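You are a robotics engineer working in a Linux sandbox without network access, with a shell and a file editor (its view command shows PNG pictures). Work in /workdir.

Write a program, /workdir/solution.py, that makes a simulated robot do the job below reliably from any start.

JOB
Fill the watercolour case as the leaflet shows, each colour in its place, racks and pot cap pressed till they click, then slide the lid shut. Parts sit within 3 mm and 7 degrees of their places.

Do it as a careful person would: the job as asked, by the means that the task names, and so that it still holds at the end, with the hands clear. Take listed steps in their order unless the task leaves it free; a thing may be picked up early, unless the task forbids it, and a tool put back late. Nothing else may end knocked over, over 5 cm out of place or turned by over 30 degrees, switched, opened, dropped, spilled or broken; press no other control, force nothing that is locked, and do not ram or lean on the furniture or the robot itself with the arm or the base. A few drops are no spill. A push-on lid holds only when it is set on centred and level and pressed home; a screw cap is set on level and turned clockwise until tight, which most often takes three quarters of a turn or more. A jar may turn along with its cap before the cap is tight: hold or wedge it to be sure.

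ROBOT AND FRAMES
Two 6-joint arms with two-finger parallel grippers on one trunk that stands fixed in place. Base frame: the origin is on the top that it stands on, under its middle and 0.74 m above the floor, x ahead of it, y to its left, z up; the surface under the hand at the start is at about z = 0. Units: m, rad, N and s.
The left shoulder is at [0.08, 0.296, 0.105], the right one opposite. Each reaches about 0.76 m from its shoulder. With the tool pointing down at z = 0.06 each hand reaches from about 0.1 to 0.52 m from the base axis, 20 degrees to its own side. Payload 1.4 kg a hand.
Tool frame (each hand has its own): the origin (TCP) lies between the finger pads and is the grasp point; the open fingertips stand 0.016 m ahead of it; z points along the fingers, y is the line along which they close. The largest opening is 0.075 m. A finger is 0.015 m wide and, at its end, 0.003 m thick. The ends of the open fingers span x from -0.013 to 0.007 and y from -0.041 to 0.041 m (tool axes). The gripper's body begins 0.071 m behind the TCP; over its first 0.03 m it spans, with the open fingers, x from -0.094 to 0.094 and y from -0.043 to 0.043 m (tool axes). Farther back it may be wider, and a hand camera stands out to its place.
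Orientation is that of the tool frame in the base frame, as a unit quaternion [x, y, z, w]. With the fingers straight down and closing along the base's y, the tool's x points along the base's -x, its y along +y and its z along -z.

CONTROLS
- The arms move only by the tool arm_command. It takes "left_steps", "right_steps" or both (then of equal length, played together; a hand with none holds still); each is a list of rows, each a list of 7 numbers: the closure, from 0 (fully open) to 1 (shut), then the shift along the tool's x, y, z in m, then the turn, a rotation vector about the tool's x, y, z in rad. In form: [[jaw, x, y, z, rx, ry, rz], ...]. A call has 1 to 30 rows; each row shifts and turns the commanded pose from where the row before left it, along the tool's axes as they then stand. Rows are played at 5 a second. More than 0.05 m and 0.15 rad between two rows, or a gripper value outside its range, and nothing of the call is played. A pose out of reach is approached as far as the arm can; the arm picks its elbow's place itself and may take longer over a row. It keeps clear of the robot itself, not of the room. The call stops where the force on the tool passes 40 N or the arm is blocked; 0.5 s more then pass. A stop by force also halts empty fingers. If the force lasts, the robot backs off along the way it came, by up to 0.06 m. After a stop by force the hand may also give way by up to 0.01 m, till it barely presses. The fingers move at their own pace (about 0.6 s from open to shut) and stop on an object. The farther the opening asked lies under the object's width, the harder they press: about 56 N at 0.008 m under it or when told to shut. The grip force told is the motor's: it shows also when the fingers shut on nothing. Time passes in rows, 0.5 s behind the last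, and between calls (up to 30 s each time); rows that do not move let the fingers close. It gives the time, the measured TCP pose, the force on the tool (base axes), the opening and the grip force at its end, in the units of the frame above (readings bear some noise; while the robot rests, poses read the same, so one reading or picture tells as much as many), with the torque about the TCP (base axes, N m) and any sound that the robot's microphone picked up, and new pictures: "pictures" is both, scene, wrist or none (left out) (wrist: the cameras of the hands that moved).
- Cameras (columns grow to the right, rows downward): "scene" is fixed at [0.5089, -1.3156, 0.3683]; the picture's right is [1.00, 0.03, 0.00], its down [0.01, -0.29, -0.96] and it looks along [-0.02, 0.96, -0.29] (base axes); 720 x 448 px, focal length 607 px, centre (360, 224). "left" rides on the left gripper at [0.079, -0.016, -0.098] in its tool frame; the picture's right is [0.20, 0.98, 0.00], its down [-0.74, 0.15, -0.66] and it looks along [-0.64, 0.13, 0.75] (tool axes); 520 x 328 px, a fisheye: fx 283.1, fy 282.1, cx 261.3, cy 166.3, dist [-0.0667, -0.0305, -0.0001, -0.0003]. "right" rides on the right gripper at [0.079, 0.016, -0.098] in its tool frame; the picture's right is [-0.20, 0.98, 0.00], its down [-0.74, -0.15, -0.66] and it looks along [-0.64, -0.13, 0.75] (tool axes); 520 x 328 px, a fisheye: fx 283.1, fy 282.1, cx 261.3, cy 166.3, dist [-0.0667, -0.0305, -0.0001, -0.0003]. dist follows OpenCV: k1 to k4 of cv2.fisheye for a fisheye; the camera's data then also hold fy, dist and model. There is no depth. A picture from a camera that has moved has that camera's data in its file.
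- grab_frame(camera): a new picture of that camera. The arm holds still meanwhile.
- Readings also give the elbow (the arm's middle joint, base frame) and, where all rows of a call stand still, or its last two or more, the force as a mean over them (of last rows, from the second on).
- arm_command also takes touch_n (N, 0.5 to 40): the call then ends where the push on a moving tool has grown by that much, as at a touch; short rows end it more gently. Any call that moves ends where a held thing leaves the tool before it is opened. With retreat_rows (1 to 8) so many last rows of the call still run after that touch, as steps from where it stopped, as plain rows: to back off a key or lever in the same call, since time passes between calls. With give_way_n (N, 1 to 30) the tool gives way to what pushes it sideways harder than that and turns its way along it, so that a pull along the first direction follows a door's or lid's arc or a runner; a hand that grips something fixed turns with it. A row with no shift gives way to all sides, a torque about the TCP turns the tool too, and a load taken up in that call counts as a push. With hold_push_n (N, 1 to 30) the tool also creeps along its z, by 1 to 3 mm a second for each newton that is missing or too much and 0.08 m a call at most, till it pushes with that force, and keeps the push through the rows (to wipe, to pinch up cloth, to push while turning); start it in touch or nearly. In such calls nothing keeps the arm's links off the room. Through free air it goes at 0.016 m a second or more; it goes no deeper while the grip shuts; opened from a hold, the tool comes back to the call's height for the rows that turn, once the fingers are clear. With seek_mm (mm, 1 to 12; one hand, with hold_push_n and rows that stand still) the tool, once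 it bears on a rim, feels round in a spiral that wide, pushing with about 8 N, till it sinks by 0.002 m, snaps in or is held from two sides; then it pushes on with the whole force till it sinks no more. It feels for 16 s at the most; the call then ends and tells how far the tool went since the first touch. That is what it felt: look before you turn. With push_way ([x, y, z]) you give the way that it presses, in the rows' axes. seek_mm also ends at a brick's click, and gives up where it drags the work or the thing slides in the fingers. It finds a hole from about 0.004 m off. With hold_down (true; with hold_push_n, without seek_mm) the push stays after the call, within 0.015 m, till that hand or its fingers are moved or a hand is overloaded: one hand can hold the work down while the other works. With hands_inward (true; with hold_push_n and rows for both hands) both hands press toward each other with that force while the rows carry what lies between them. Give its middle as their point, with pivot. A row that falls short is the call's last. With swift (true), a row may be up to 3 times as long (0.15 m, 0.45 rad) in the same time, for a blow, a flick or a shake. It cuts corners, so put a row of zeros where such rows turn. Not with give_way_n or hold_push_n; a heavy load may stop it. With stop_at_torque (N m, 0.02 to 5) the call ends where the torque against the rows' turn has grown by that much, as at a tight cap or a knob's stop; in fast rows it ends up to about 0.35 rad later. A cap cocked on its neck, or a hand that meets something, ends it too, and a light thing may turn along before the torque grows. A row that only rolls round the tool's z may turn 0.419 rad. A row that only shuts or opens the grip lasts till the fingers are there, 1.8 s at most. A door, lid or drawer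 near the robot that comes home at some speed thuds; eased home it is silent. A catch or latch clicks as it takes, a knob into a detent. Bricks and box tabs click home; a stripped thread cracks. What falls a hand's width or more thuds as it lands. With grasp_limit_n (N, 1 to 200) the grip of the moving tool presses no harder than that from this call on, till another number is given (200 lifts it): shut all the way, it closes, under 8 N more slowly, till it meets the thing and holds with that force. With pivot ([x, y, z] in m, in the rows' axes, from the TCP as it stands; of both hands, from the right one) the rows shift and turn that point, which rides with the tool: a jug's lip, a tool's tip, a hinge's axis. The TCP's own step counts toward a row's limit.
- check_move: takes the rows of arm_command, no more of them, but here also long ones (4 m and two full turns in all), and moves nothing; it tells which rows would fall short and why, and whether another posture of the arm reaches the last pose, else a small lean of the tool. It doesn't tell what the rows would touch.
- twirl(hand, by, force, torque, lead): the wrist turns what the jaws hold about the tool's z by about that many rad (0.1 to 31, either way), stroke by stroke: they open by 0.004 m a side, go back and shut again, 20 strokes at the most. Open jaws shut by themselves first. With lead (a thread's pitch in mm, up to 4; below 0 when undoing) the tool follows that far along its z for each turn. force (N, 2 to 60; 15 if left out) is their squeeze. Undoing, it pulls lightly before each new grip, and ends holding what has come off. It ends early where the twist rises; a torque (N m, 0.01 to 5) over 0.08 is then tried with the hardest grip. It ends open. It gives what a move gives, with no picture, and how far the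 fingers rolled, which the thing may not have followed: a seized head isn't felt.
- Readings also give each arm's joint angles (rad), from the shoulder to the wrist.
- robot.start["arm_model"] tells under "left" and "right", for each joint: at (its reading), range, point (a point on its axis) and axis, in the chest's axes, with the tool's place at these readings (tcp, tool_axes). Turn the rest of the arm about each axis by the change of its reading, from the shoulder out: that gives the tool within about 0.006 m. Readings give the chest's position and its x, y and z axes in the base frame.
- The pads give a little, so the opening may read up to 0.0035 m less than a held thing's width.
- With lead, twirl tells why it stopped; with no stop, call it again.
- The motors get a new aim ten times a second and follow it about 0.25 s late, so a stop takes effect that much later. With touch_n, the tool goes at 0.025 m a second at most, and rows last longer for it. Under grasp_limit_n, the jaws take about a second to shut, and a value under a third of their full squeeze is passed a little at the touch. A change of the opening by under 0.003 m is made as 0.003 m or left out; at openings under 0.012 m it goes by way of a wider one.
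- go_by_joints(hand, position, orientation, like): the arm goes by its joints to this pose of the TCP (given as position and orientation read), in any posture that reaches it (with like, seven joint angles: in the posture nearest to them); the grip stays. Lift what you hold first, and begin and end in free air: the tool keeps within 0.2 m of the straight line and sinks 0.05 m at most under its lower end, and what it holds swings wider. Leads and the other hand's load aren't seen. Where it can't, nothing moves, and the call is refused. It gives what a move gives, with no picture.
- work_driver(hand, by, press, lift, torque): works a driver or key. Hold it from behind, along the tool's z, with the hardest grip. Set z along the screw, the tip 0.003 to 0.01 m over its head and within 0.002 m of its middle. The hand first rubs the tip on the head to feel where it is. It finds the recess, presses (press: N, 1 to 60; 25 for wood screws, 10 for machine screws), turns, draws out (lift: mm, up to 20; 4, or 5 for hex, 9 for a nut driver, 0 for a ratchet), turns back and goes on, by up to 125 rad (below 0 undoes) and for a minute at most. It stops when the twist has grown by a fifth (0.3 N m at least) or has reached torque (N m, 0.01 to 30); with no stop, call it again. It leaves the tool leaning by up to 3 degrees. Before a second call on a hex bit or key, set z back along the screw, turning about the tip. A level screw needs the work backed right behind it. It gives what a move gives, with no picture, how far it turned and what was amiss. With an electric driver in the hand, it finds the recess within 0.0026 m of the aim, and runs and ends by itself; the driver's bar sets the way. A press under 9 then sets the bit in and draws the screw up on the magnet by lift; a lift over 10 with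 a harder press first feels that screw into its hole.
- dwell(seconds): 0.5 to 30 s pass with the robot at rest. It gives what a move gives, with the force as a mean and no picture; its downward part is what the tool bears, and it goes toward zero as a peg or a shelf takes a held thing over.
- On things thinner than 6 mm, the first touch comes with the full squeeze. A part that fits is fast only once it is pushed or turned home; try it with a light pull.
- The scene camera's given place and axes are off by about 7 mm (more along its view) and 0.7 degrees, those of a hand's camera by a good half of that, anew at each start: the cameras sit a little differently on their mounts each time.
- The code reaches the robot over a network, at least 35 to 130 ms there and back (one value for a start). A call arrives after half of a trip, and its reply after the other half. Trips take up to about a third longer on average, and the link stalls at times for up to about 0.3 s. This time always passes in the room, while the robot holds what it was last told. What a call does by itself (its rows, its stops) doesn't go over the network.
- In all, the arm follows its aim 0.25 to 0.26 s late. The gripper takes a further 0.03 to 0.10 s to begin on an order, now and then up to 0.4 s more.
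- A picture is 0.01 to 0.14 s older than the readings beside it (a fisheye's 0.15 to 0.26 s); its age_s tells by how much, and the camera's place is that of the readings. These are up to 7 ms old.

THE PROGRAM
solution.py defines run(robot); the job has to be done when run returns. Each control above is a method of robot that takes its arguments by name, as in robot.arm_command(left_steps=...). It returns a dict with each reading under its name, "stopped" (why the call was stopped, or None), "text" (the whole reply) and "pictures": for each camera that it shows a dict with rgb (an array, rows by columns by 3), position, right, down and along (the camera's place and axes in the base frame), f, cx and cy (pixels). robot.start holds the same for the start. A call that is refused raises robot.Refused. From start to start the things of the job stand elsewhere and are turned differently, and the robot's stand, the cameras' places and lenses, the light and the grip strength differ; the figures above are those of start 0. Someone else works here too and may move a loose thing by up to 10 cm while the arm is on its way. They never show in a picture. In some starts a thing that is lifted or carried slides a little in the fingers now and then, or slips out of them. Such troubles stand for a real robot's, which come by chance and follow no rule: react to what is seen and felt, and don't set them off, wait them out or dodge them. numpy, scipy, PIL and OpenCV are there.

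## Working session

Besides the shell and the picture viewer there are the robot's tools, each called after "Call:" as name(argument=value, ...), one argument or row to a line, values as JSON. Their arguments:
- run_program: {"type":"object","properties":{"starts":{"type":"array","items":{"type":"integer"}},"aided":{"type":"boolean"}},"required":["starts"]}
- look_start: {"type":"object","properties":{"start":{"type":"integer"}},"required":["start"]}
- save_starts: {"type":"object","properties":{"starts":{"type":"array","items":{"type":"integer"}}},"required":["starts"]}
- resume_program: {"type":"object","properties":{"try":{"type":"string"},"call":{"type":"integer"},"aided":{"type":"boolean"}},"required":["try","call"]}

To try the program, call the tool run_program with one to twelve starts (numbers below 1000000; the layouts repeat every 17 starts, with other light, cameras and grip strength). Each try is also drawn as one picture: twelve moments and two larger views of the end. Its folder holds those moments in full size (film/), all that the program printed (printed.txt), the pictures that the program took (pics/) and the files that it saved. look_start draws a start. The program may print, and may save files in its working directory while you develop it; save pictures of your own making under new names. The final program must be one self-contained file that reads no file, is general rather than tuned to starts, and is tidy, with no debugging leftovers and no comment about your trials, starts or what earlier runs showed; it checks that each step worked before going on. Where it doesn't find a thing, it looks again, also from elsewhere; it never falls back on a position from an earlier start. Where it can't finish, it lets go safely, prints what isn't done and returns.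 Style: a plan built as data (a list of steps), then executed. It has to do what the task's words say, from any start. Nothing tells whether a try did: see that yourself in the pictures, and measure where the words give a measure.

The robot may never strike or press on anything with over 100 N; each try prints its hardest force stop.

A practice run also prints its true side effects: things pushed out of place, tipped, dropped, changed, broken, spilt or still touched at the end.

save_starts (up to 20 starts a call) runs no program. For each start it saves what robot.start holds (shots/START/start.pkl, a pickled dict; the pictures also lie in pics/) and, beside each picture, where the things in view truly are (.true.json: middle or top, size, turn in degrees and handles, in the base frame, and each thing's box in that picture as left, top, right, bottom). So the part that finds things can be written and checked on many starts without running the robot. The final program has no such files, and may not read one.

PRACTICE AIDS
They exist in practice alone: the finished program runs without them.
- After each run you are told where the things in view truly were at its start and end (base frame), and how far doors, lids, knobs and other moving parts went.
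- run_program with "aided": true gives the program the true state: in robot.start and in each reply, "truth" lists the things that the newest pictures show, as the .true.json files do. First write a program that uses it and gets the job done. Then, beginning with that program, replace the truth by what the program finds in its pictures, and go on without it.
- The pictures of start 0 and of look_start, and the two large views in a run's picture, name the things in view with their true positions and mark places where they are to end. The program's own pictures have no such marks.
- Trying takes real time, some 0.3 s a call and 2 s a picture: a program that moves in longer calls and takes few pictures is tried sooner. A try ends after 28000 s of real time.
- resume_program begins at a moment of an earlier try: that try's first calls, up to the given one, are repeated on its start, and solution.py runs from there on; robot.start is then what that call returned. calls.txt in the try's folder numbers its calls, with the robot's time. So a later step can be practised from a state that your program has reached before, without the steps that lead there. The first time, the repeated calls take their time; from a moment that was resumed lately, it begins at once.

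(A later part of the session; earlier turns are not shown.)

Call:
run_program(
  starts=[51,52,56,61,63,67,53,64],
  aided=true,
)

```text
start 51: the program ran to its end; ended at 1721 s after 951 calls; force stops 1, the hardest at 44 N; side effects: none; picture: runs/062_start51/film.png
truly, at the start (base frame, m): watercolour case middle [0.394, -0.317, 0.026], turned 71.0 degrees; paint pan middle [0.171, -0.229, 0.013], turned 55.0 degrees; paint pan middle [0.207, -0.104, 0.013], turned -45.0 degrees; paint pan middle [0.051, -0.128, 0.012], turned -8.0 degrees; paint pan middle [0.194, -0.061, 0.013], turned 137.0 degrees; paint pan middle [0.209, -0.199, 0.013], turned -113.0 degrees; paint pan middle [0.206, 0.014, 0.013], turned 133.0 degrees; paint pan middle [0.161, -0.294, 0.007], turned -25.0 degrees; paint pan middle [0.255, 0.076, 0.013], turned 75.0 degrees; paint pan middle [0.109, -0.178, 0.013], turned -159.0 degrees; paint pan middle [0.156, -0.003, 0.013], turned -171.0 degrees; mixing well middle [0.504, -0.503, 0.015], turned -45.0 degrees; mixing well middle [0.708, -0.622, 0.015], turned 32.0 degrees; rinsing pot middle [0.52, -0.76, 0.012], turned -139.0 degrees; travel brush middle [0.621, -0.54, 0.018], turned -45.0 degrees; sliding lid middle [0.698, -0.462, 0.025], turned -45.0 degrees
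truly, at the end (base frame, m): watercolour case middle [0.425, -0.693, 0.026], turned 132.0 degrees; paint pan middle [0.466, -0.778, 0.021], turned -48.0 degrees; paint pan middle [0.45, -0.76, 0.021], turned -48.0 degrees; paint pan middle [0.433, -0.742, 0.021], turned -48.0 degrees; paint pan middle [0.417, -0.724, 0.021], turned 132.0 degrees; paint pan middle [0.402, -0.706, 0.021], turned -48.0 degrees; paint pan middle [0.505, -0.743, 0.021], turned 132.0 degrees; paint pan middle [0.489, -0.725, 0.021], turned -48.0 degrees; paint pan middle [0.473, -0.707, 0.021], turned 132.0 degrees; paint pan middle [0.457, -0.689, 0.021], turned -48.0 degrees; paint pan middle [0.441, -0.671, 0.021], turned -48.0 degrees; mixing well middle [0.405, -0.625, 0.021], turned -5.0 degrees; mixing well middle [0.38, -0.597, 0.021], turned 23.0 degrees; rinsing pot middle [0.35, -0.65, 0.024], turned -92.0 degrees; travel brush middle [0.453, -0.724, 0.031], turned 132.0 degrees; sliding lid middle [0.423, -0.69, 0.053], turned -48.0 degrees
yellow pan: the right arm was held up: stopped in row 5 (right hand): the held thing left the tool; the commanded pose is now the measured one
teal pan: the right arm was held up: stopped in row 7 (right hand): the held thing left the tool; the commanded pose is now the measured one
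teal pan: the pan is not where it was
pot: the right arm was held up: stopped in row 9 (right hand): the force on the tool passed its limit at 44 N (the readings are from after the stop); the commanded pose is now the measured one
lid: the right arm was held up: stopped in row 7 (right hand): the held thing left the tool; the commanded pose is now the measured one
LEFT [] calls 951 clock 1721.2 real 1143

start 52: the program ran to its end; ended at 1961 s after 1028 calls; force stops 1, the hardest at 45 N; side effects: none; picture: runs/062_start52/film.png
truly, at the start (base frame, m): watercolour case middle [0.386, -0.365, 0.026], turned 29.0 degrees; paint pan middle [0.141, -0.054, 0.013], turned 134.0 degrees; paint pan middle [0.401, -0.018, 0.011], turned 112.0 degrees; paint pan middle [0.174, -0.086, 0.013], turned -141.0 degrees; paint pan middle [0.384, -0.127, 0.01], turned 61.0 degrees; paint pan middle [0.11, -0.178, 0.013], turned -142.0 degrees; paint pan middle [0.319, 0.061, 0.01], turned 45.0 degrees; paint pan middle [0.245, 0.094, 0.013], turned -80.0 degrees; paint pan middle [0.116, -0.361, 0.007], turned -34.0 degrees; paint pan middle [0.338, -0.147, 0.013], turned -176.0 degrees; mixing well middle [0.441, -0.592, 0.009], turned -121.0 degrees; mixing well middle [0.703, -0.658, 0.012], turned 138.0 degrees; rinsing pot middle [0.454, -0.706, 0.012], turned 125.0 degrees; travel brush middle [0.621, -0.54, 0.018], turned -45.0 degrees; sliding lid middle [0.741, -0.525, 0.025], turned 136.0 degrees; pan rack middle [0.308, -0.004, 0.011], turned -45.0 degrees
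truly, at the end (base frame, m): watercolour case middle [0.424, -0.703, 0.026], turned 132.0 degrees; paint pan middle [0.465, -0.788, 0.021], turned -48.0 degrees; paint pan middle [0.449, -0.769, 0.021], turned 131.0 degrees; paint pan middle [0.433, -0.752, 0.021], turned -49.0 degrees; paint pan middle [0.417, -0.734, 0.021], turned 131.0 degrees; paint pan middle [0.401, -0.715, 0.021], turned -49.0 degrees; paint pan middle [0.504, -0.753, 0.021], turned 132.0 degrees; paint pan middle [0.488, -0.735, 0.021], turned -48.0 degrees; paint pan middle [0.472, -0.717, 0.021], turned -48.0 degrees; paint pan middle [0.456, -0.699, 0.021], turned -48.0 degrees; paint pan middle [0.44, -0.682, 0.021], turned -48.0 degrees; mixing well middle [0.405, -0.635, 0.021], turned -171.0 degrees; mixing well middle [0.38, -0.606, 0.021], turned 26.0 degrees; rinsing pot middle [0.349, -0.659, 0.024], turned -154.0 degrees; travel brush middle [0.451, -0.734, 0.031], turned 131.0 degrees; sliding lid middle [0.422, -0.7, 0.053], turned 131.0 degrees
brown pan: the pan is not where it was
brown pan: the right arm was held up: stopped in row 3 (right hand): the force on the tool passed its limit at 45 N (the readings are from after the stop); the commanded pose is now the measured one
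brown pan: the pan is not where it was
brown pan: the hand did not get to the pan
brown pan: the brown pan is out of reach
LEFT [] calls 1028 clock 1961.2 real 1241

start 56: the program ran to its end; ended at 2557 s after 1477 calls; force stops 0; side effects: none; picture: runs/062_start56/film.png
truly, at the start (base frame, m): watercolour case middle [0.364, -0.369, 0.026], turned 24.0 degrees; paint pan middle [0.146, -0.105, 0.013], turned 72.0 degrees; paint pan middle [0.327, -0.131, 0.013], turned -11.0 degrees; paint pan middle [0.204, -0.167, 0.013], turned -70.0 degrees; paint pan middle [0.134, -0.03, 0.013], turned -45.0 degrees; paint pan middle [0.148, -0.224, 0.012], turned 137.0 degrees; paint pan middle [0.284, -0.054, 0.013], turned 167.0 degrees; paint pan middle [0.1, -0.176, 0.012], turned 138.0 degrees; paint pan middle [0.17, -0.067, 0.013], turned -45.0 degrees; paint pan middle [0.147, -0.334, 0.007], turned 7.0 degrees; paint pan middle [0.398, -0.053, 0.013], turned -90.0 degrees; mixing well middle [0.504, -0.503, 0.015], turned -45.0 degrees; mixing well middle [0.66, -0.642, 0.015], turned 73.0 degrees; rinsing pot middle [0.538, -0.623, 0.016], turned 24.0 degrees; travel brush middle [0.621, -0.54, 0.018], turned -45.0 degrees; sliding lid middle [0.698, -0.462, 0.025], turned -45.0 degrees
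truly, at the end (base frame, m): watercolour case middle [0.436, -0.685, 0.026], turned 129.0 degrees; paint pan middle [0.472, -0.772, 0.021], turned 129.0 degrees; paint pan middle [0.457, -0.753, 0.021], turned 129.0 degrees; paint pan middle [0.442, -0.734, 0.021], turned -51.0 degrees; paint pan middle [0.427, -0.716, 0.021], turned 129.0 degrees; paint pan middle [0.411, -0.696, 0.021], turned -51.0 degrees; paint pan middle [0.512, -0.739, 0.021], turned -51.0 degrees; paint pan middle [0.497, -0.72, 0.021], turned 129.0 degrees; paint pan middle [0.482, -0.702, 0.021], turned -51.0 degrees; paint pan middle [0.467, -0.683, 0.021], turned -51.0 degrees; paint pan middle [0.452, -0.664, 0.021], turned -51.0 degrees; mixing well middle [0.418, -0.616, 0.021], turned 36.0 degrees; mixing well middle [0.395, -0.587, 0.021], turned 48.0 degrees; rinsing pot middle [0.362, -0.638, 0.024], turned -96.0 degrees; travel brush middle [0.531, -0.466, 0.018], turned -36.0 degrees; sliding lid middle [0.589, -0.354, 0.025], turned -17.0 degrees
purple pan: the pan is not where it was
purple pan: the pan is not where it was
brown pan: the pan is not where it was
brown pan: the brown pan is out of reach
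outer well: the board was not gripped
pot: the pot is not where it was
pot cap: the pot cap was not found
pot cap: the pot cap was not found
pot cap: the pot cap was not found
pot cap: the pot cap was not found
pot cap: the pot cap was not found
pot cap: the pot cap was not found
pot cap: the pot cap was not found
pot cap: the pot cap was not found
LEFT ['pot cap', 'click the pot cap', 'brush'] calls 1477 clock 2556.9 real 1580

start 61: the program ran to its end; ended at 1083 s after 621 calls; force stops 0; side effects: none; picture: runs/062_start61/film.png
truly, at the start (base frame, m): watercolour case middle [0.374, -0.371, 0.026], turned 59.0 degrees; paint pan middle [0.121, -0.162, 0.013], turned -10.0 degrees; paint pan middle [0.382, -0.049, 0.013], turned 47.0 degrees; paint pan middle [0.105, -0.076, 0.013], turned 2.0 degrees; paint pan middle [0.338, -0.013, 0.013], turned -78.0 degrees; paint pan middle [0.204, -0.104, 0.013], turned 56.0 degrees; paint pan middle [0.139, -0.224, 0.011], turned -62.0 degrees; paint pan middle [0.159, -0.019, 0.013], turned -50.0 degrees; paint pan middle [0.125, -0.348, 0.007], turned 108.0 degrees; paint pan middle [0.281, -0.177, 0.013], turned -45.0 degrees; mixing well middle [0.51, -0.483, 0.015], turned -118.0 degrees; mixing well middle [0.554, -0.593, 0.015], turned -63.0 degrees; rinsing pot middle [0.601, -0.754, 0.012], turned -72.0 degrees; travel brush middle [0.609, -0.521, 0.018], turned -46.0 degrees; sliding lid middle [0.778, -0.49, 0.023], turned 102.0 degrees; pan rack middle [0.241, 0.087, 0.011], turned -22.0 degrees
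truly, at the end (base frame, m): watercolour case middle [0.374, -0.371, 0.026], turned 59.0 degrees; paint pan middle [0.306, -0.436, 0.021], turned 59.0 degrees; paint pan middle [0.317, -0.415, 0.021], turned 59.0 degrees; paint pan middle [0.33, -0.394, 0.021], turned 59.0 degrees; paint pan middle [0.342, -0.373, 0.021], turned -121.0 degrees; paint pan middle [0.355, -0.353, 0.021], turned -121.0 degrees; paint pan middle [0.35, -0.462, 0.021], turned 59.0 degrees; paint pan middle [0.363, -0.441, 0.021], turned 59.0 degrees; paint pan middle [0.375, -0.421, 0.021], turned -121.0 degrees; paint pan middle [0.125, -0.348, 0.007], turned 108.0 degrees; paint pan middle [0.285, -0.175, 0.013], turned -44.0 degrees; mixing well middle [0.51, -0.483, 0.015], turned -118.0 degrees; mixing well middle [0.554, -0.593, 0.015], turned -63.0 degrees; rinsing pot middle [0.601, -0.754, 0.012], turned -72.0 degrees; travel brush middle [0.609, -0.521, 0.018], turned -46.0 degrees; sliding lid middle [0.778, -0.49, 0.023], turned 102.0 degrees
teal pan: the pan is not where it was
brown pan: the pan is not where it was
brown pan: the pan was not gripped
brown pan: the brown pan is out of reach
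brown pan: the pan is not where it was
brown pan: the brown pan is out of reach
brown pan: the brown pan is out of reach
brown pan: the brown pan is out of reach
brown pan: the brown pan is out of reach
LEFT ['brown pan', 'black pan', 'inner well'] calls 621 clock 1083.3 real 721

start 63: the program ran to its end; ended at 1765 s after 946 calls; force stops 2, the hardest at 46 N; side effects: none; picture: runs/062_start63/film.png
truly, at the start (base frame, m): watercolour case middle [0.333, -0.402, 0.026], turned 131.0 degrees; paint pan middle [0.032, -0.117, 0.01], turned 48.0 degrees; paint pan middle [0.382, 0.007, 0.01], turned -100.0 degrees; paint pan middle [0.134, -0.262, 0.007], turned -52.0 degrees; paint pan middle [0.252, -0.066, 0.013], turned -24.0 degrees; paint pan middle [0.144, -0.183, 0.013], turned -29.0 degrees; paint pan middle [0.325, -0.051, 0.013], turned 118.0 degrees; paint pan middle [0.106, -0.137, 0.013], turned -161.0 degrees; paint pan middle [0.219, 0.014, 0.013], turned -7.0 degrees; paint pan middle [0.117, -0.03, 0.013], turned -113.0 degrees; paint pan middle [0.281, -0.177, 0.013], turned -45.0 degrees; mixing well middle [0.482, -0.511, 0.015], turned 104.0 degrees; mixing well middle [0.549, -0.582, 0.015], turned 134.0 degrees; rinsing pot middle [0.627, -0.711, 0.016], turned -155.0 degrees; travel brush middle [0.621, -0.54, 0.018], turned -45.0 degrees; sliding lid middle [0.714, -0.455, 0.025], turned -35.0 degrees
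truly, at the end (base frame, m): watercolour case middle [0.431, -0.682, 0.026], turned 133.0 degrees; paint pan middle [0.474, -0.765, 0.021], turned -47.0 degrees; paint pan middle [0.457, -0.747, 0.021], turned -47.0 degrees; paint pan middle [0.44, -0.731, 0.021], turned 133.0 degrees; paint pan middle [0.424, -0.713, 0.021], turned -47.0 degrees; paint pan middle [0.407, -0.695, 0.021], turned -47.0 degrees; paint pan middle [0.511, -0.73, 0.021], turned -47.0 degrees; paint pan middle [0.495, -0.712, 0.021], turned 133.0 degrees; paint pan middle [0.478, -0.694, 0.021], turned -47.0 degrees; paint pan middle [0.462, -0.677, 0.021], turned 133.0 degrees; paint pan middle [0.446, -0.659, 0.021], turned -47.0 degrees; mixing well middle [0.409, -0.615, 0.021], turned 27.0 degrees; mixing well middle [0.383, -0.587, 0.021], turned 133.0 degrees; rinsing pot middle [0.354, -0.64, 0.024], turned -15.0 degrees; travel brush middle [0.459, -0.712, 0.031], turned 133.0 degrees; sliding lid middle [0.428, -0.679, 0.053], turned -47.0 degrees
orange pan: the pan is not where it was
red pan: the pan is not where it was
red pan: the right arm was held up: stopped in row 3 (right hand): the force on the tool passed its limit at 43 N (the readings are from after the stop); the commanded pose is now the measured one
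red pan: the right arm was held up: stopped in row 3 (right hand): the force on the tool passed its limit at 46 N (the readings are from after the stop); the commanded pose is now the measured one
pot: the pot is not where it was
LEFT [] calls 946 clock 1765.4 real 1132

start 67: the program ran to its end; ended at 1644 s after 899 calls; force stops 1, the hardest at 40 N; side effects: none; picture: runs/062_start67/film.png
truly, at the start (base frame, m): watercolour case middle [0.316, -0.392, 0.026], turned 50.0 degrees; paint pan middle [0.174, -0.298, 0.007], turned -163.0 degrees; paint pan middle [0.268, 0.035, 0.013], turned -88.0 degrees; paint pan middle [0.134, -0.03, 0.013], turned -45.0 degrees; paint pan middle [0.12, -0.11, 0.013], turned 121.0 degrees; paint pan middle [0.246, 0.137, 0.007], turned -131.0 degrees; paint pan middle [0.064, -0.153, 0.007], turned 44.0 degrees; paint pan middle [0.221, -0.116, 0.013], turned 57.0 degrees; paint pan middle [0.16, -0.197, 0.013], turned 66.0 degrees; paint pan middle [0.34, -0.163, 0.012], turned -176.0 degrees; mixing well middle [0.705, -0.644, 0.012], turned 60.0 degrees; mixing well middle [0.583, -0.551, 0.015], turned -174.0 degrees; rinsing pot middle [0.505, -0.584, 0.016], turned 42.0 degrees; travel brush middle [0.622, -0.533, 0.018], turned -46.0 degrees; sliding lid middle [0.7, -0.457, 0.025], turned -46.0 degrees; pan rack middle [0.363, -0.045, 0.011], turned 145.0 degrees
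truly, at the end (base frame, m): watercolour case middle [0.423, -0.686, 0.026], turned 132.0 degrees; paint pan middle [0.463, -0.771, 0.021], turned 131.0 degrees; paint pan middle [0.447, -0.753, 0.021], turned -48.0 degrees; paint pan middle [0.431, -0.735, 0.021], turned -49.0 degrees; paint pan middle [0.415, -0.716, 0.021], turned -48.0 degrees; paint pan middle [0.399, -0.698, 0.021], turned 132.0 degrees; paint pan middle [0.502, -0.736, 0.021], turned -48.0 degrees; paint pan middle [0.486, -0.718, 0.021], turned 132.0 degrees; paint pan middle [0.47, -0.7, 0.021], turned 132.0 degrees; paint pan middle [0.454, -0.681, 0.021], turned 132.0 degrees; paint pan middle [0.438, -0.663, 0.021], turned -48.0 degrees; mixing well middle [0.377, -0.587, 0.029], turned 156.0 degrees; mixing well middle [0.403, -0.617, 0.021], turned -107.0 degrees; rinsing pot middle [0.392, -0.521, 0.018], turned 174.0 degrees; travel brush middle [0.479, -0.454, 0.018], turned -48.0 degrees; sliding lid middle [0.56, -0.38, 0.025], turned -48.0 degrees
outer well: the hand did not get to the case
outer well: the right arm was held up: stopped in row 1 (right hand): the force on the tool passed its limit at 40 N (the readings are from after the stop); the commanded pose is now the measured one
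outer well: the case is not where it was
outer well: the outer well is not to be seen in its seat
outer well: the well was not gripped
outer well: the outer well is not to be seen in its seat
outer well: the hand did not get to the well
outer well: the well is not where it was
LEFT ['outer well', 'pot', 'pot cap'] calls 899 clock 1644.3 real 1066

start 53: the program ran to its end; ended at 2453 s after 1190 calls; force stops 0; side effects: none; picture: runs/062_start53/film.png
truly, at the start (base frame, m): watercolour case middle [0.264, -0.086, 0.026], turned -180.0 degrees; paint pan middle [0.278, 0.137, 0.013], turned 71.0 degrees; paint pan middle [0.41, 0.34, 0.013], turned -19.0 degrees; paint pan middle [0.219, 0.355, 0.013], turned -133.0 degrees; paint pan middle [0.425, 0.141, 0.013], turned 63.0 degrees; paint pan middle [0.193, 0.261, 0.013], turned -104.0 degrees; paint pan middle [0.356, 0.354, 0.013], turned 121.0 degrees; paint pan middle [0.269, 0.277, 0.013], turned 174.0 degrees; paint pan middle [0.476, 0.14, 0.013], turned -114.0 degrees; paint pan middle [0.17, 0.177, 0.01], turned -173.0 degrees; paint pan middle [0.345, 0.133, 0.013], turned 158.0 degrees; mixing well middle [0.253, -0.366, 0.015], turned -131.0 degrees; rinsing pot middle [0.164, -0.354, 0.012], turned -179.0 degrees; travel brush middle [0.307, -0.371, 0.018], turned -90.0 degrees; sliding lid middle [0.417, -0.37, 0.025], turned -90.0 degrees; pan rack middle [0.498, 0.283, 0.011], turned -51.0 degrees
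truly, at the end (base frame, m): watercolour case middle [0.39, -0.077, 0.026], turned 118.0 degrees; paint pan middle [0.41, -0.169, 0.021], turned -62.0 degrees; paint pan middle [0.398, -0.148, 0.021], turned 118.0 degrees; paint pan middle [0.387, -0.126, 0.021], turned 118.0 degrees; paint pan middle [0.375, -0.105, 0.021], turned -62.0 degrees; paint pan middle [0.364, -0.084, 0.021], turned 118.0 degrees; paint pan middle [0.455, -0.145, 0.021], turned 118.0 degrees; paint pan middle [0.444, -0.123, 0.021], turned -62.0 degrees; paint pan middle [0.432, -0.102, 0.021], turned -62.0 degrees; paint pan middle [0.421, -0.08, 0.021], turned 118.0 degrees; paint pan middle [0.41, -0.059, 0.021], turned 118.0 degrees; mixing well middle [0.386, -0.006, 0.021], turned 50.0 degrees; mixing well middle [0.368, 0.027, 0.021], turned -176.0 degrees; travel brush middle [0.409, -0.113, 0.031], turned 118.0 degrees; sliding lid middle [0.387, -0.075, 0.053], turned 118.0 degrees; pan rack middle [0.432, -0.102, 0.015], turned -62.0 degrees
warm rack: the warm rack would not go in
cool rack: the cool rack would not go in
red pan: the red pan would not go in
green pan: the pan is not where it was
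brown pan: the pan is not where it was
brown pan: the right arm was held up: it fell short
LEFT [] calls 1190 clock 2450.8 real 1582

start 64: the program ran to its end; ended at 1520 s after 779 calls; force stops 0; side effects: none; picture: runs/062_start64/film.png
truly, at the start (base frame, m): watercolour case middle [0.206, 0.1, 0.026], turned -155.0 degrees; paint pan middle [0.243, 0.46, 0.013], turned 23.0 degrees; paint pan middle [0.385, 0.415, 0.013], turned -30.0 degrees; paint pan middle [0.125, 0.418, 0.007], turned 81.0 degrees; paint pan middle [0.446, 0.555, 0.013], turned 92.0 degrees; paint pan middle [0.214, 0.525, 0.013], turned 110.0 degrees; paint pan middle [0.48, 0.281, 0.01], turned -87.0 degrees; paint pan middle [0.29, 0.327, 0.013], turned -131.0 degrees; paint pan middle [0.409, 0.334, 0.013], turned 169.0 degrees; paint pan middle [0.264, 0.53, 0.013], turned 117.0 degrees; paint pan middle [0.531, 0.522, 0.01], turned 10.0 degrees; mixing well middle [0.099, -0.06, 0.009], turned 167.0 degrees; mixing well middle [0.207, -0.115, 0.015], turned -117.0 degrees; rinsing pot middle [0.284, -0.314, 0.015], turned 120.0 degrees; travel brush middle [0.307, -0.171, 0.018], turned -90.0 degrees; sliding lid middle [0.456, -0.224, 0.024], turned 93.0 degrees
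truly, at the end (base frame, m): watercolour case middle [0.38, 0.12, 0.026], turned -135.0 degrees; paint pan middle [0.462, 0.166, 0.021], turned 46.0 degrees; paint pan middle [0.445, 0.149, 0.021], turned 45.0 degrees; paint pan middle [0.428, 0.132, 0.021], turned 46.0 degrees; paint pan middle [0.411, 0.115, 0.021], turned 45.0 degrees; paint pan middle [0.394, 0.098, 0.021], turned 46.0 degrees; paint pan middle [0.426, 0.203, 0.021], turned -135.0 degrees; paint pan middle [0.409, 0.185, 0.021], turned -135.0 degrees; paint pan middle [0.391, 0.169, 0.021], turned -135.0 degrees; paint pan middle [0.374, 0.152, 0.021], turned 45.0 degrees; paint pan middle [0.357, 0.135, 0.021], turned 45.0 degrees; mixing well middle [0.314, 0.096, 0.021], turned -104.0 degrees; mixing well middle [0.287, 0.069, 0.021], turned -123.0 degrees; travel brush middle [0.409, 0.15, 0.031], turned -135.0 degrees; sliding lid middle [0.377, 0.119, 0.053], turned 45.0 degrees; pan rack middle [0.428, 0.132, 0.015], turned -134.0 degrees
look over the bench: the left arm was held up: it fell short
blue pan: the pan is not black
blue pan: the pan is not where it was
LEFT [] calls 779 clock 1518.1 real 991
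```

```bash
cd /workdir && cat nn.sh && for s in 56 61 67; do echo == $s; grep -n "TROUBLE" runs/062_start$s/notes.txt | cut -c1-120; done
```

```text
#!/bin/bash
# nn.sh RUN from to : notes without the chatter
./nt.sh $1 $2 $3 | grep -v "relocate\|find_box\|EXC\|stops so far: [0-9]*\(, the hardest at 40 N\)\?$" | sed 's/stops so far: [0-9]*\(, the hardest at 40 N\)\? | //; s/; the commanded pose is now the measured one//; s/approached as far as the arm can: //' | cut -c1-${W:-150}
== 56
126:223 TROUBLE purple pan the pan is not where it was t0 266s
140:259 TROUBLE purple pan the pan is not where it was t1 297s
244:445 TROUBLE brown pan the pan is not where it was t2 489s
252:470 TROUBLE brown pan the brown pan is out of reach t3 515s
360:657 TROUBLE outer well the board was not gripped t4 766s
414:740 TROUBLE pot the pot is not where it was t5 865s
490:874 TROUBLE pot cap the pot cap was not found t6 1008s
530:949 TROUBLE pot cap the pot cap was not found t7 1082s
579:1053 TROUBLE pot cap the pot cap was not found t8 1178s
618:1130 TROUBLE pot cap the pot cap was not found t9 1250s
656:1208 TROUBLE pot cap the pot cap was not found t10 1312s
705:1321 TROUBLE pot cap the pot cap was not found t11 1423s
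743:1401 TROUBLE pot cap the pot cap was not found t12 1501s
783:1477 TROUBLE pot cap the pot cap was not found t13 1579s
== 61
164:285 TROUBLE teal pan the pan is not where it was t0 330s
221:386 TROUBLE brown pan the pan is not where it was t1 422s
236:406 TROUBLE brown pan the pan was not gripped t2 444s
253:462 TROUBLE brown pan the brown pan is out of reach t3 520s
272:491 TROUBLE brown pan the pan is not where it was t4 554s
289:516 TROUBLE brown pan the brown pan is out of reach t5 582s
306:571 TROUBLE brown pan the brown pan is out of reach t6 673s
323:596 TROUBLE brown pan the brown pan is out of reach t7 698s
340:621 TROUBLE brown pan the brown pan is out of reach t8 721s
== 67
322:504 TROUBLE outer well the hand did not get to the case t0 552s
325:505 TROUBLE outer well the right arm was held up: stopped in row 1 (right hand): the force on the tool passed its li
391:572 TROUBLE outer well the case is not where it was t2 650s
572:699 TROUBLE outer well the outer well is not to be seen in its seat t3 812s
616:732 TROUBLE outer well the well was not gripped t4 851s
718:816 TROUBLE outer well the outer well is not to be seen in its seat t5 951s
803:871 TROUBLE outer well the hand did not get to the well t6 1028s
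835:899 TROUBLE outer well the well is not where it was t7 1066s
```

```bash
cd /workdir && ./nn.sh 062_start61 365 500
```

```text
366 gap 29.2 51.5 [ 0.2 -0.2 -0. ]
370 held ['0.66', '0.66', '0.67'] 62 [-0.2 -0.2 0.1 | 0.2 1.2 0.0] gap 29.2
370 case 0.77 n 530 [2.2 0.2 -0.7 | -0.3 0.1 -0.0]
370 ways 9 5.1
375 held ['0.72', '0.73', '0.73'] 46 [-0.2 -0.1 0.1 | 0.4 0.2 -0.1] gap 29.2
375 case 0.78 n 392 [-0.8 0.8 -1.0 | -0.1 0.8 0.1]
375 OFF [-0.5 -0.0 2.1 | -1.1 -0.4 0.0] [3.3 0.1 1.6] T(-0.6 -0.6 1.0 y0 t3)
382 case 0.77 n 585 [-0.6 -0.4 -0.4 | -0.1 0.2 -0.1]
382 case 0.73 n 482 [-0.5 -0.6 0.2 | -0.1 0.3 -0.1]
382 SITS pan [0.75, 0.7] [0.3 0.  1.5] T(-0.6 -0.6 0.0 y0 t0)
382 STEP brown pan s13 419s
382 == brown pan right True cost 0.0 r 0.35 tilt 0>0 w 30 c 0.0
386 spot pan brown ['0.12'] [10.4 9.3 0.9 | 0.0 -0.0 5.2] tilt 0
386 TROUBLE brown pan the pan is not where it was t1 422s
391 search 2 views; found [('pan', np.float64(0.58))] 18
391 STEP brown pan None
391 == brown pan right False cost 0.5 r 0.30 tilt 30>32 w 30 c 0.0
395 spot pan None ['0.41'] [-8.1 5.4 -7.9 | -0.0 0.0 -0.3] tilt 90
397 feel: seen -7.9 felt [4.4 4.4] [ 4.8 14.3 21.2] step 14 depth 8
399 spot pan None ['0.47'] [-0.5 -4.5 2.2 | 0.0 -0.0 -0.0] tilt 90
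399 miss [-2.6  3.7 -5. ]
401 settle [-1.   0.9 -5.1] [-15000.0 14000.0 6000.0 | -1604.3 57.3 343.8] [-6500.0 3000.0 1100.0 | -303.7 63.0 97.4]
402 settle [-0.7  1.1 -4.6] [-13000.0 13000.0 6000.0 | -1604.3 -0.0 229.2] [-8700.0 3800.0 1500.0 | -418.3 57.3 108.9]
403 settle [-0.5  1.3 -4.1] [-11000.0 12000.0 6000.0 | -1604.3 -0.0 114.6] [-10500.0 4600.0 1900.0 | -521.4 57.3 114.6]
403 miss [-0.5  1.3 -4.1]
405 settle [ 0.2  0.1 -0.8] [-2000.0 7000.0 3000.0 | -1031.3 -0.0 114.6] [-1700.0 2100.0 800.0 | -108.9 68.8 63.0]
406 gap 0.0 39.7 [ 1.3 -1.   0.3]
406 TROUBLE brown pan the pan was not gripped t2 444s
462 case 0.76 n 413 [-1.0 3.0 -1.5 | -0.4 1.2 0.2]
462 case 0.70 n 362 [2.3 -2.4 -4.0 | -0.9 1.2 -0.2]
462 case 0.87 n 502 [-0.4 0.5 -0.8 | -0.3 0.7 -0.2]
462 case 0.79 n 446 [0.5 0.1 -2.1 | -0.3 0.6 -0.1]
462 search 21 views; found [('lid', np.float64(0.82)), ('brush', np.float64(0.79)), ('cap', np.float64(0.7)), ('well', np.float64(0.9)), ('well', np.f
462 STEP brown pan None
462 TROUBLE brown pan the brown pan is out of reach t3 520s
487 case 0.74 n 417 [2.3 1.3 -3.1 | -0.7 1.2 0.2]
487 case 0.78 n 388 [-1.0 -1.0 -2.2 | -0.4 1.1 -0.3]
487 case 0.85 n 502 [0.5 1.3 -1.9 | -0.5 0.9 0.2]
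487 case 0.83 n 539 [-0.1 -1.1 -0.8 | -0.5 0.5 -0.1]
487 search 6 views; found [('black', np.float64(0.66)), ('brown', np.float64(0.49))] 18
487 STEP brown pan None
487 == brown pan right False cost 0.1 r 0.42 tilt 11>0 w 20 c 0.0
491 spot pan brown ['0.23', '0.23', '0.20'] [7.5 -1.4 -1.9 | -1.0 -1.6 3.6] tilt 11
491 TROUBLE brown pan the pan is not where it was t4 554s
```

```bash
cd /workdir && cat src/j_grasps.py
```

```text
# ---------------------------------------------------------------- choosing grasps

HOVER, SPARE, CUP_WALL = 0.055, 0.014, 0.002
AWKWARD = 3.0       # a part that costs more to take is drawn nearer first
TIP = MM * np.array([[-6, 0, 16], [7, 0, 16]])      # the corners of a fingertip, in the tool frame


@dataclass(eq=False)
class Grasp:
    T: np.ndarray       # the tool in the part's frame as it takes hold
    shut: np.ndarray    # the same once the fingers have shut and lined the part up
    opening: float
    width: float
    cost: float         # of taking the part so
    fitting: float      # the cost of leading it into its seat so
    by_rim: bool = False


def across(centre, lever, width, swings, turn=np.eye(4), most=30, skews=(0,), cost=0.0, floor=-np.inf):
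    """Grasps that close along the y axis of turn, swung about it from straight down and skewed; in mm and degrees."""
    poses = turn @ rot_y(np.multiply(swings, DEG)) @ DOWN
    poses[:, :3, 3] = MM * (centre - poses[:, :3, 2] * lever)
    grasps = []
    for T, swing in zip(poses @ pose(-PAD), swings):
        T[2, 3] += max(0, MM * floor - apply(T, TIP)[:, 2].min())
        for skew in skews if abs(swing) < 55 else (0,):
            askew = pose(MM * np.array(centre)) @ rot_z(skew * DEG) @ pose(-MM * np.array(centre))
            grasps.append(Grasp(askew @ T, T, MM * (width + 0.2 * abs(skew)) + SPARE, MM * width,
                                cost + abs(skew) / 20, (swing / 15) ** 2 if abs(swing) <= most else np.inf))
    return grasps


def astride(kind, back, height, tilt, gap, end):
    """The tool in a cup's frame, tilted from straight down, with one fingertip so far back from its wall and the other a gap away."""
    return shift(0, -kind.half[0] - back, height) @ rot_x(tilt) @ shift(0, gap / 2, 0.016) @ rot_z(end) @ DOWN @ shift(-PAD[0])


def by_the_rim(kind):
    """Slanting grasps of a cup's near wall, for one that is too far away to be taken across."""
    tall = 2 * kind.half[2]
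    return [Grasp(astride(kind, 0.005, 0.008, tilt, opening, end), astride(kind, 0, tall - 0.006, 0, CUP_WALL, end), opening, CUP_WALL,
                  AWKWARD, np.inf, True)
            for tilt, end in zip(*combinations(np.arange(36, 80, 4) * DEG, HALF_TURN)) for opening in [tall / np.sin(tilt) + 0.004]]


ROUND_ABOUT, FROM_ABOVE, ASKEW = np.arange(-180, 180, 7.5), np.arange(-52.5, 53, 7.5), (0, -12, 12)
GRASPS = {
    "pan": across((0, 0, 7), (5, 9, 4), 30, ROUND_ABOUT, skews=ASKEW) + across((0, 0, 7), (5, 9, 2), 20, ROUND_ABOUT, rot_z(np.pi / 2), -1),
    "rack": across((0, 0, 5), (0, 0, 2.5), 37, FROM_ABOVE, skews=ASKEW, floor=1.5),
    "well": across((0, 0, 8.5), (0, 0, 5), 32, ROUND_ABOUT) + by_the_rim(WELL_KIND),
    "pot": across((0, 0, 12), (0, 0, 6), 38, ROUND_ABOUT) + by_the_rim(POT_KIND),
    "cap": across((0, 0, 4.5), (0, 0, 1), 43, FROM_ABOVE, floor=1.2),
    "brush": [grasp for end in HALF_TURN for x in (0, -25, 25, -70)
              for grasp in across((x, 0, 0), (0, 0, 0), 9, FROM_ABOVE, rot_z(end), 30 if abs(x) < 30 else -1, cost=abs(x) / 50, floor=-3.7)],
    "lid": across((0, 0, 12), (0, 0, 1), 14, FROM_ABOVE, most=23, skews=ASKEW, floor=6),
    "case": [grasp for end in HALF_TURN
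             for centre, width, yaw in [((x, y, 37), 10, 0) for x in (-90, -45, 0, 45, 90) for y in (70, -70)] + [((-124, 0, 37), 8, np.pi / 2)]
             for grasp in across(centre, (0, 0, 0), width, (0, -15, 15, -30, 30), rot_z(yaw + end), cost=abs(centre[0]) / 100)],
    "board": [grasp for end in HALF_TURN for y in (55, -48)
              for grasp in across((-48, y, 11), (0, 0, 0), 18, FROM_ABOVE, rot_z(np.pi / 2 + end), floor=7.5)],
}


def hover(T, height=HOVER):
    """The pose that a tool pose is approached from."""
    return pose(height * unit(UP - T[..., :3, 2])) @ T


def tool_costs(room, arm, tools, opening, boxes, leeway=0.02):
    """How awkward it is to bring the tool to each pose from its hover; infinite where that can't be done."""
    q = inverse(arm.root, np.array([tools, hover(tools, 0.012), hover(tools)]))
    slack, tilt = arm.slack(q).min(0), tilt_of(tools @ DOWN)
    costs, able = np.full(slack.shape, np.inf), (slack > leeway) & (tilt < 65 * DEG)
    if able.any():
        q = q[:, able]
        gaps = room.clearance(arm, q, opening, None, boxes, planning=True)
        gaps[0] += 0.002
        costs[able] = (np.where(gaps.min(0) > 0.002, ramp(gaps.min(0), 0.006, 0.002) + 2 * ramp(gaps[1:].min(0), 0.006, 0.002), np.inf)
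                       + 3 * ramp(arm.self_gap(q[0], opening), 0.014, 0.003) + 1.5 * ramp((q - arm.bend(q))[0, :, 2], 0.65, 0.35)
                       + 0.03 * np.abs(q[0, :, 4:]) @ (3, 1))
    for T in room.mishaps:
        costs += 1.5 * ramp(norm(tools[..., :3, 3] - T[:3, 3]), 0.12, 0.07) * ramp(norm(norm(tools[..., :3, :3] - T[:3, :3])), 0.6, 0.15)
    return costs + (tilt / (45 * DEG)) ** 2 + 0.6 * ramp(slack, 0.25, 0.02)


def grasp_costs(room, arm, grasps, poses, boxes, taking, seating):
    """How awkward each grasp of a part is at each of its poses."""
    openings = np.array([grasp.opening - 0.004 * seating for grasp in grasps])
    tools = poses @ np.array([grasp.T if taking else grasp.shut for grasp in grasps])[:, None]
    costs = np.zeros(tools.shape[:2]) + np.array([[grasp.cost if taking else 0] for grasp in grasps])
    for opening in np.unique(openings):
        costs[openings == opening] += tool_costs(room, arm, tools[openings == opening], opening, boxes, 0.14 if seating else 0.02)
    return costs


def uneven(room, kind, poses):
    """Whether a part at each pose would lie on or by the edge of a board."""
    rim = kind.rim[::4]
    return np.ptp(room.ground(apply(poses, rim + 0.008 * unit(rim * (1, 1, 0)))), axis=-1) > 0


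def free_places(room, part, arms):
    """A few level poses on even ground, clear of other things, that the arms reach with ease."""
    kind, points = part.kind, bench_points(room)
    points[:, 2] = room.ground(points)
    boxes = [(T, np.subtract(low, high[2] / 2), np.add(high, high[2] / 2)) for T, low, high in room.boxes([part]) if high[2] > BOARD_HEIGHT]
    reaches = np.array([norm(points[:, :2] - arm.root[:2]) for arm in arms])
    places = []
    for arm, reach in zip(arms, reaches):
        for yaw in [0] if kind.round else np.arange(0, (2 if kind is BRUSH_KIND else 1) * np.pi, np.pi / 4):
            poses = pose(points) @ rot_z(heading(points - arm.root) + yaw)
            gaps = room.plan_gap(poses, kind.rim, boxes)
            costs = np.where(gaps > 0.008, 3 * ramp(gaps, 0.04, 0.005), np.inf) + 3 * uneven(room, kind, poses)
            for off in (reach - 0.3, reach - 0.41, reach - 0.52, np.abs(reaches - 0.33).max(0)):
                best = (costs + 8 * np.abs(off) + norm(points - part.middle)).argmin()
                places += [poses[best]] * bool(np.isfinite(costs[best]))
                costs = costs + ramp(norm(points - points[best]), 0.1, 0.03)
    return places


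@dataclass
class Move:
    arm: Arm
    grasp: Grasp
    start: np.ndarray       # of the part's equal poses at either end, those that the grasp goes with
    end: np.ndarray
    cost: float = 0.0       # of taking the part
    last: bool = False      # whether it ends in the seat


def leaning(kind, T, place, degrees):
    """A part at rest at T, and the same tipped onto its edges by so much, about the axes of a level place."""
    middle = apply(T, kind.middle)
    poses = pose(middle) @ rot(degrees * DEG * np.vstack([0 * UP, place[:3, :2].T, -place[:3, :2].T])) @ pose(-middle) @ T
    lows = apply(poses, kind.rim)[..., 2].min(-1)
    return pose(np.outer(lows[0] - lows, UP)) @ poses


def first_move(room, arms, part, seat, fitters=()):
    """The first of the easiest moves, with regrasps where needed, by which one of the fitters seats a part.

    Without a seat the part is to stand upright anywhere. None if there are no such moves.
    """
    kind, holder = part.kind, next((arm for arm in arms if arm.held is part), None)
    grasps = GRASPS[kind.name] + ([replace(holder.grasp, shut=inv(holder.hold), cost=np.inf, fitting=np.inf)] if holder else [])
    toppled = len(kind.rests) > 1 and bool(holder or part.T[2, 2] < 0.7)

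    def options(poses, taking, skip=(), seating=False):
        """By arm and grasp, the least cost at some poses, of which the first is preferred, and the equal pose that has it."""
        poses = (np.reshape(poses, (-1, 1, 4, 4)) @ kind.symmetry).reshape(-1, 4, 4)
        costs = np.array([grasp_costs(room, arm, grasps, poses, room.boxes([part, *skip]), taking, seating) for arm in arms])
        costs[..., len(kind.symmetry):] += 1
        if seating:
            tools = poses @ np.array([grasp.shut for grasp in grasps])[:, None]
            eyes = np.array([apply(tools, arm.mount[:3, 3]) for arm in arms]).reshape(-1, 3)
            costs += 0.7 * room.behind_walls(eyes, apply(poses[0], 2 * kind.middle)).reshape(costs.shape)
        return [costs.min(-1), poses[costs.argmin(-1)]]

    def stop(place, rest, lean):
        """The options for setting the part down on a place and for taking it again."""
        T = room.settled(kind, place @ rest)
        return options(leaning(kind, T, place, lean) if toppled else T, False), options(T, True)

    def price(a, b):
        return 1.5 + (a[0] + b[0]).min()

    here, goals = options(part.T, True), []
    if holder:
        here[0] = np.where([[arm is holder and grasp is grasps[-1] for grasp in grasps] for arm in arms], 0, np.inf)
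    if seat is not None:
        beneath = [other for other in room.parts if other.seat is not None and other.kind in (RACK_KIND, POT_KIND)
                   and norm((other.T - seat)[:2, 3]) < other.kind.half.max()]
        goals = [options(seat, False, beneath, True)]
        goals[0][0] = 2 * goals[0][0] + [[grasp.fitting if arm in fitters else np.inf for grasp in grasps] for arm in arms]
    ways = [(price(here, goal), goal) for goal in goals]
    if np.isfinite(here[0]).any() and min([cost for cost, _ in ways], default=np.inf) > 3.5:
        places = free_places(room, part, arms)
        stops = [stop(place, kind.rests[0], 28) for place in places]
        onward = [(min((price(up, goal) for goal in goals), default=0), down) for down, up in stops]
        ways += [(price(here, down) + cost, down) for cost, down in onward]
        if not any(np.isfinite(cost) for cost, _ in ways):
            stops += [stop(place @ rot_z(end), rest, 20) for place in places for end in HALF_TURN for rest in kind.rests[1:3] * toppled]
            ways += [(price(here, down) + min(price(up, stand) + cost for cost, stand in onward), down) for down, up in stops]
    cost, there = min(ways, key=lambda way: way[0], default=(np.inf, None))
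    if not np.isfinite(cost):
        return None
    best = np.unravel_index((here[0] + there[0]).argmin(), here[0].shape)
    return Move(arms[best[0]], grasps[best[1]], here[1][best], there[1][best], here[0][best], any(there is goal for goal in goals))


def farthest_move(room, arms, part, path):
    """The move that slides a thing farthest along a path of poses, and the poses that it takes it through."""
    grasps, options = [grasp for grasp in GRASPS[part.kind.name] if np.array_equal(grasp.T, grasp.shut)], []
    for arm in arms:
        for poses in path @ part.kind.symmetry[:, None]:
            tools = poses[:, None] @ np.array([grasp.T for grasp in grasps])
            costs = tool_costs(room, arm, tools[0], grasps[0].opening, room.boxes([part]))
            able = np.isfinite(tool_costs(room, arm, tools, grasps[0].opening, []))
            for grasp, cost, count, T in zip(grasps, costs, np.cumprod(able, 0).sum(0), tools[0]):
                options.append((cost + grasp.cost + 3 * norm(T[:3, 3] - arm.root) - count, arm, grasp, poses[:count]))
    cost, arm, grasp, poses = min(options, key=lambda option: option[0])
    if not np.isfinite(cost) or len(poses) < 2:
        raise Trouble(f"the {part.kind.name} is out of reach")
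    return Move(arm, grasp, poses[0], poses[-1]), poses
```

```bash
cd /workdir && W=420 ./nn.sh 062_start61 0 30 | tail -8; W=260 ./nn.sh 062_start61 262 325; W=420 ./nn.sh 062_start61 462 462 | grep search;  W=420 ./nn.sh 062_start61 500 621 | grep "search\|TROUBLE"; cat src/i_find.py
```

```text
0 STEP look over the bench s0 0s
264 held ['0.66', '0.67', '0.68'] 62 [-1.3 -0.3 -0.3 | 0.0 2.3 0.1] gap 29.2
264 case 0.80 n 562 [0.9 -0.1 -1.6 | -0.4 0.7 0.3]
264 ways 9 8.8
269 held ['0.72', '0.72', '0.70'] 46 [-0.2 -0.1 -0.0 | 0.1 0.1 -0.3] gap 29.2
269 case 0.75 n 338 [-0.7 0.9 -1.4 | -0.2 1.0 0.1]
269 OFF [-0.3 -0.3 1.2 | -0.5 -0.3 0.2] [ 2.4 -1.4  1.8] T(-0.7 -0.3 1.0 y1 t3)
276 case 0.77 n 638 [0.0 0.4 -1.0 | -0.2 0.7 -0.4]
276 case 0.70 n 509 [-1.5 -1.7 -0.5 | -0.1 0.9 0.1]
276 SITS pan [0.8, 0.76] [ 0.2 -0.4  0.1] T(-0.7 -0.3 0.0 y0 t0)
276 STEP teal pan s11 320s
276 == drag teal gain 2.6 [-0.  0. 14.] [72.  0.  0.] tilt 15
279 spot pan teal ['0.79'] [0.4 1.2 1.0 | -0.3 -1.5 0.1] tilt 15
279   colour teal teal 0.2 [ 7.4 13.6 14.5]
281 touch [-0.6 -0.3 5.3 | -0.0 0.5 0.1] [ 0.8  1.1 17.1]
282 drawn [83.1  3.8 -0. ] [9.7 3.3 -5.6 | 0.7 -2.5 -0.1] [-3.3 -0.3  0.5]
285 spot pan teal ['0.16'] [0.9 14.0 3.3 | -0.0 -0.0 0.7] tilt 0
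285 TROUBLE teal pan the pan is not where it was t0 330s
313 case 0.74 n 496 [0.3 3.1 -1.8 | -0.5 1.2 0.2]
313 case 0.75 n 452 [2.3 -2.1 -4.3 | -0.9 1.3 -0.3]
313 case 0.86 n 523 [-0.4 1.6 -1.2 | -0.3 0.7 -0.1]
313 case 0.77 n 447 [0.7 -0.9 -2.3 | -0.3 0.6 -0.1]
313 search 7 views; found [('black', np.float64(0.7)), ('pan', np.float64(0.87))] 18
313 STEP teal pan None
313 == teal pan right False cost 2.8 r 0.11 tilt 35>32 w 30 c 0.0
316 spot pan None ['0.91'] [-1.1 0.5 6.1 | 0.6 -1.2 0.1] tilt 93
317   >> right hand out of reach, row 3 (row 3: the arm would meet the robot's body; short by 0.003 m and 0.0 rad)
319 feel: seen 4.9 felt [3.9 3.9] [ 1.7 -5.8 10.9] step 14 depth 8
320 spot pan None ['0.91'] [0.5 0.9 0.2 | -0.4 -0.7 -0.1] tilt 92
320 miss [-0.2 -5.4  6.1]
322 settle [ 0.9  0.4 -1.1] [5000.0 6000.0 1000.0 | -458.4 286.5 -57.3] [1700.0 1400.0 -800.0 | -68.8 74.5 -63.0]
323 settle [0.4 0.4 0.2] [-2000.0 5000.0 3000.0 | -458.4 0.0 0.0] [-1100.0 1500.0 600.0 | -63.0 68.8 -51.6]
324 gap 28.8 50.9 [0.2 0.4 0.1]
462 search 21 views; found [('lid', np.float64(0.82)), ('brush', np.float64(0.79)), ('cap', np.float64(0.7)), ('well', np.float64(0.9)), ('well', np.float64(0.9)), ('pot', np.float64(0.67)), ('brown', np.float64(0.65)), ('black', np.float64(0.6))] 18
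516 search 6 views; found [('well', np.float64(0.81)), ('brown', np.float64(0.54))] 18
516 TROUBLE brown pan the brown pan is out of reach t5 582s
571 search 20 views; found [('lid', np.float64(0.87)), ('brush', np.float64(0.77)), ('cap', np.float64(0.7)), ('well', np.float64(0.9)), ('well', np.float64(0.89)), ('pot', np.float64(0.68)), ('black', np.float64(0.7)), ('brown', np.float64(0.53))] 18
571 TROUBLE brown pan the brown pan is out of reach t6 673s
596 search 6 views; found [('black', np.float64(0.6))] 18
596 TROUBLE brown pan the brown pan is out of reach t7 698s
621 search 6 views; found [('black', np.float64(0.69))] 18
621 TROUBLE brown pan the brown pan is out of reach t8 721s


# ---------------------------------------------------------------- finding the parts

VIEW_NOISE = np.diag([0.001, 0.001, 0.0004, 0.004, 0.004, 0.01]) ** 2
PLAN_HEIGHTS = MM * np.array([11, 15.5, 22, 30])


def top_tone(view, kind, T):
    """The tone of the middle of a part's upper face, on the scale of the ground round it; None if hidden."""
    top = np.abs(T[2, :3]) > 0.7
    spots = np.c_[(*combinations(*([np.sign(T[2, k])] if top[k] else np.linspace(-0.55, 0.55, 5) for k in range(3))),)]
    middle = kind.middle - (0.02, 0, 0) * np.array(kind is BRUSH_KIND)
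    face = view.project(apply(T, middle + spots * kind.half))
    ground = view.project(apply(T, middle) * (1, 1, 0) + ring(38, 0, ANY)[:, :3])
    face, ground = (sample(view.tone, pixels)[view.sees(pixels)] for pixels in (face, ground))
    return TABLE_TONE * np.median(face, 0) / np.median(ground.max(1)) if len(face) > 8 < len(ground) else None


def depth_noise(view, kind, T):
    """One picture tells a small part's distance only roughly."""
    ray = np.r_[unit(apply(T, kind.middle) - view.eye), 0, 0, 0]
    return np.outer(ray, ray) * (0.00003 / kind.half.max()) ** 2


def examine(kind, T, views, spread, wire=None, noise=VIEW_NOISE, **options):
    """A part as fitted near T in several views, scored by how well they bear it out."""
    doubt, scores, weights, tones = np.diag(np.square(spread)), [], [], []
    for view in views:
        error = noise + depth_noise(view, kind, T) * (wire is not None)
        found = fit(view, wire or kind.wire, T, doubt + error, (9, 6, 4, 2.5), paint_at(view, kind, T), **options)
        share = found.count / len((wire or kind.wire)(apply(inv(T), view.eye), T[2, :3]))
        if share < 0.3:
            continue
        scores.append(found.score)
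        weights.append(share ** 2 * (0.05 + worth(view, apply(T, kind.middle))))
        tones.append(top_tone(view, kind, found.T))
        if found.score > 0.3:
            T = nudge(T, doubt @ np.linalg.solve(doubt + error, between(T, found.T)))
            doubt = np.linalg.inv(np.linalg.inv(doubt) + np.linalg.solve(np.eye(6) + found.info @ error, found.info))
    tones = [tone for tone in tones if tone is not None]
    return Part(kind, T, np.dot(scores, weights) / (sum(weights) + 0.02), np.median(tones, 0) if tones else None)


def best_views(views, kind, T, count=3):
    corners = apply(T, np.vstack([kind.corners[:8], kind.middle]))
    worths = [worth(view, corners).mean() * view.sees(view.project(corners)).mean() ** 2 for view in views]
    return [views[k] for k in np.argsort(worths)[::-1][:count] if worths[k] > 0.15 * max(worths)]


def resting_part(room, kind, T, views):
    """The part that lies at about the level pose T, flat or leaning on an edge."""
    guesses = [room.settled(kind, T, grow) for grow in (0.002, -0.002)]
    views, parts = best_views(views, kind, guesses[0]), []
    for guess in guesses[:1 + (norm(between(*guesses)[3:]) > 0.05)]:
        spread = (0.003, 0.003, 0.0003, 0.008, 0.008, min(0.1, 0.003 / kind.half.max()))
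        if kind is LID_KIND or norm(between(T, guess)[3:]) > 0.03:
            spread = np.maximum(spread, (0, 0, 0.0015, 0.04, 0.04, 0))
        parts.append(examine(kind, guess, views, spread))
    return parts[-1] if parts[-1].score > parts[0].score + 0.04 else parts[0]


def merit(room, part):
    """A part's score, less for a wrong colour, as of a pan whose paint another one has."""
    if part.kind is LID_KIND:
        return part.score
    if part.tone is None:
        return part.score - 0.15
    strange = unlike(part.tone, TOP_TONES[part.kind.name])
    if part.kind is PAN_KIND and part.T[2, 2] > 0.7:
        part.paints = [part.tone]
        strange = match_paints(room.parts + [part])[1] - match_paints(room.parts)[1]
    return part.score - 0.02 * max(0, strange - 4)


def candidates(room, views, kind, rest, plan_at):
    """Level poses at which a part may lie one way up, the likeliest first."""
    if kind is BRUSH_KIND:
        return [T @ rot_z(end) @ shift(-MM * (BRUSH_BUTT + BRUSH_NECK) / 2) @ rest
                for T in red_streaks(views, room.bench) for end in HALF_TURN]
    wire = kind.wire(apply(inv(rest), 9 * UP), rest[2, :3])
    wire = np.c_[apply(rest, wire[:, :3]), wire[:, 3:6] @ rest[:3, :3].T]
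    plan = plan_at(PLAN_HEIGHTS[np.abs(PLAN_HEIGHTS - np.median(wire[:, 2]) - MM * kind.propped).argmin()])
    standing = abs(rest[2, 2]) > 0.9
    return [level(T) @ rot_z(end) @ rest for T in plan.peaks(wire, 0 if kind.round and standing else np.pi)
            for end in HALF_TURN[:2 - standing]]


def parts_in_case(room, kind, rest, views, plans):
    """The parts that may have fallen into the case and lie there about one way up."""
    parts = []
    for floor, plan_at in plans.items() if views else ():
        places = [T for T in candidates(room, views, kind, rest, plan_at) if room.case.covers(Part(kind, T)) and room.vacant(Part(kind, T))]
        for T in places[:5]:
            parts.append(examine(kind, shift(z=floor) @ T, views, (0.003, 0.003, 0.004, 0.25, 0.25, 0.15), hidden=room.behind_walls))
    return parts


def find_parts(room, views, points, case_views=()):
    """Add to the room's parts those missing ones that the views show among the points, or in the case."""
    hulls = [apply(room.case.T, CASE_KIND.corners), apply(room.leaflet, MM * leaflet_corners())]
    views = [view.without(hulls) for view in views]

    def plans(views, ground, points):
        return cache(lambda height: Mosaic(views, ground, points[:, :2].min(0), points[:, :2].max(0), height))

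    def belief(part):
        """A part's merit, less if it lies in an unlikely way or where a close look has found none."""
        ups = np.abs(part.T[2, :3]) > 0.7
        unlikely = 0 if part.T[2, 2] > 0.7 or part.kind is BRUSH_KIND else 0.08 if ups[0] or part.kind.round else 0.15
        misses = sum(kind is part.kind and norm(place - part.middle) < 0.012 for kind, place in room.phantoms)
        return merit(room, part) - unlikely - 0.07 * min(misses, 2)

    plan_at = plans(views, room.ground, points)
    floors = {z: plans(case_views, lambda points, soft, z=z: z + 0 * points[..., 0], hulls[0]) for z in MM * np.array([FLOOR + 1, 21, 28])}
    for kind in KINDS:
        found = []
        for rest in kind.rests if room.missing(kind) else ():
            places = [T for T in candidates(room, views, kind, rest, plan_at) if room.vacant(Part(kind, T))]
            found += [resting_part(room, kind, T, views) for T in places[:2 * room.missing(kind) + 8]]
            found += parts_in_case(room, kind, rest, case_views, floors)
            for part in sorted(found, key=belief, reverse=True):
                if room.missing(kind) and belief(part) > (0.45 if rest is kind.rests[-1] else 0.56) and room.vacant(part):
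                    room.parts.append(part)
            if not room.missing(kind):
                break
    room.name_paints()
```

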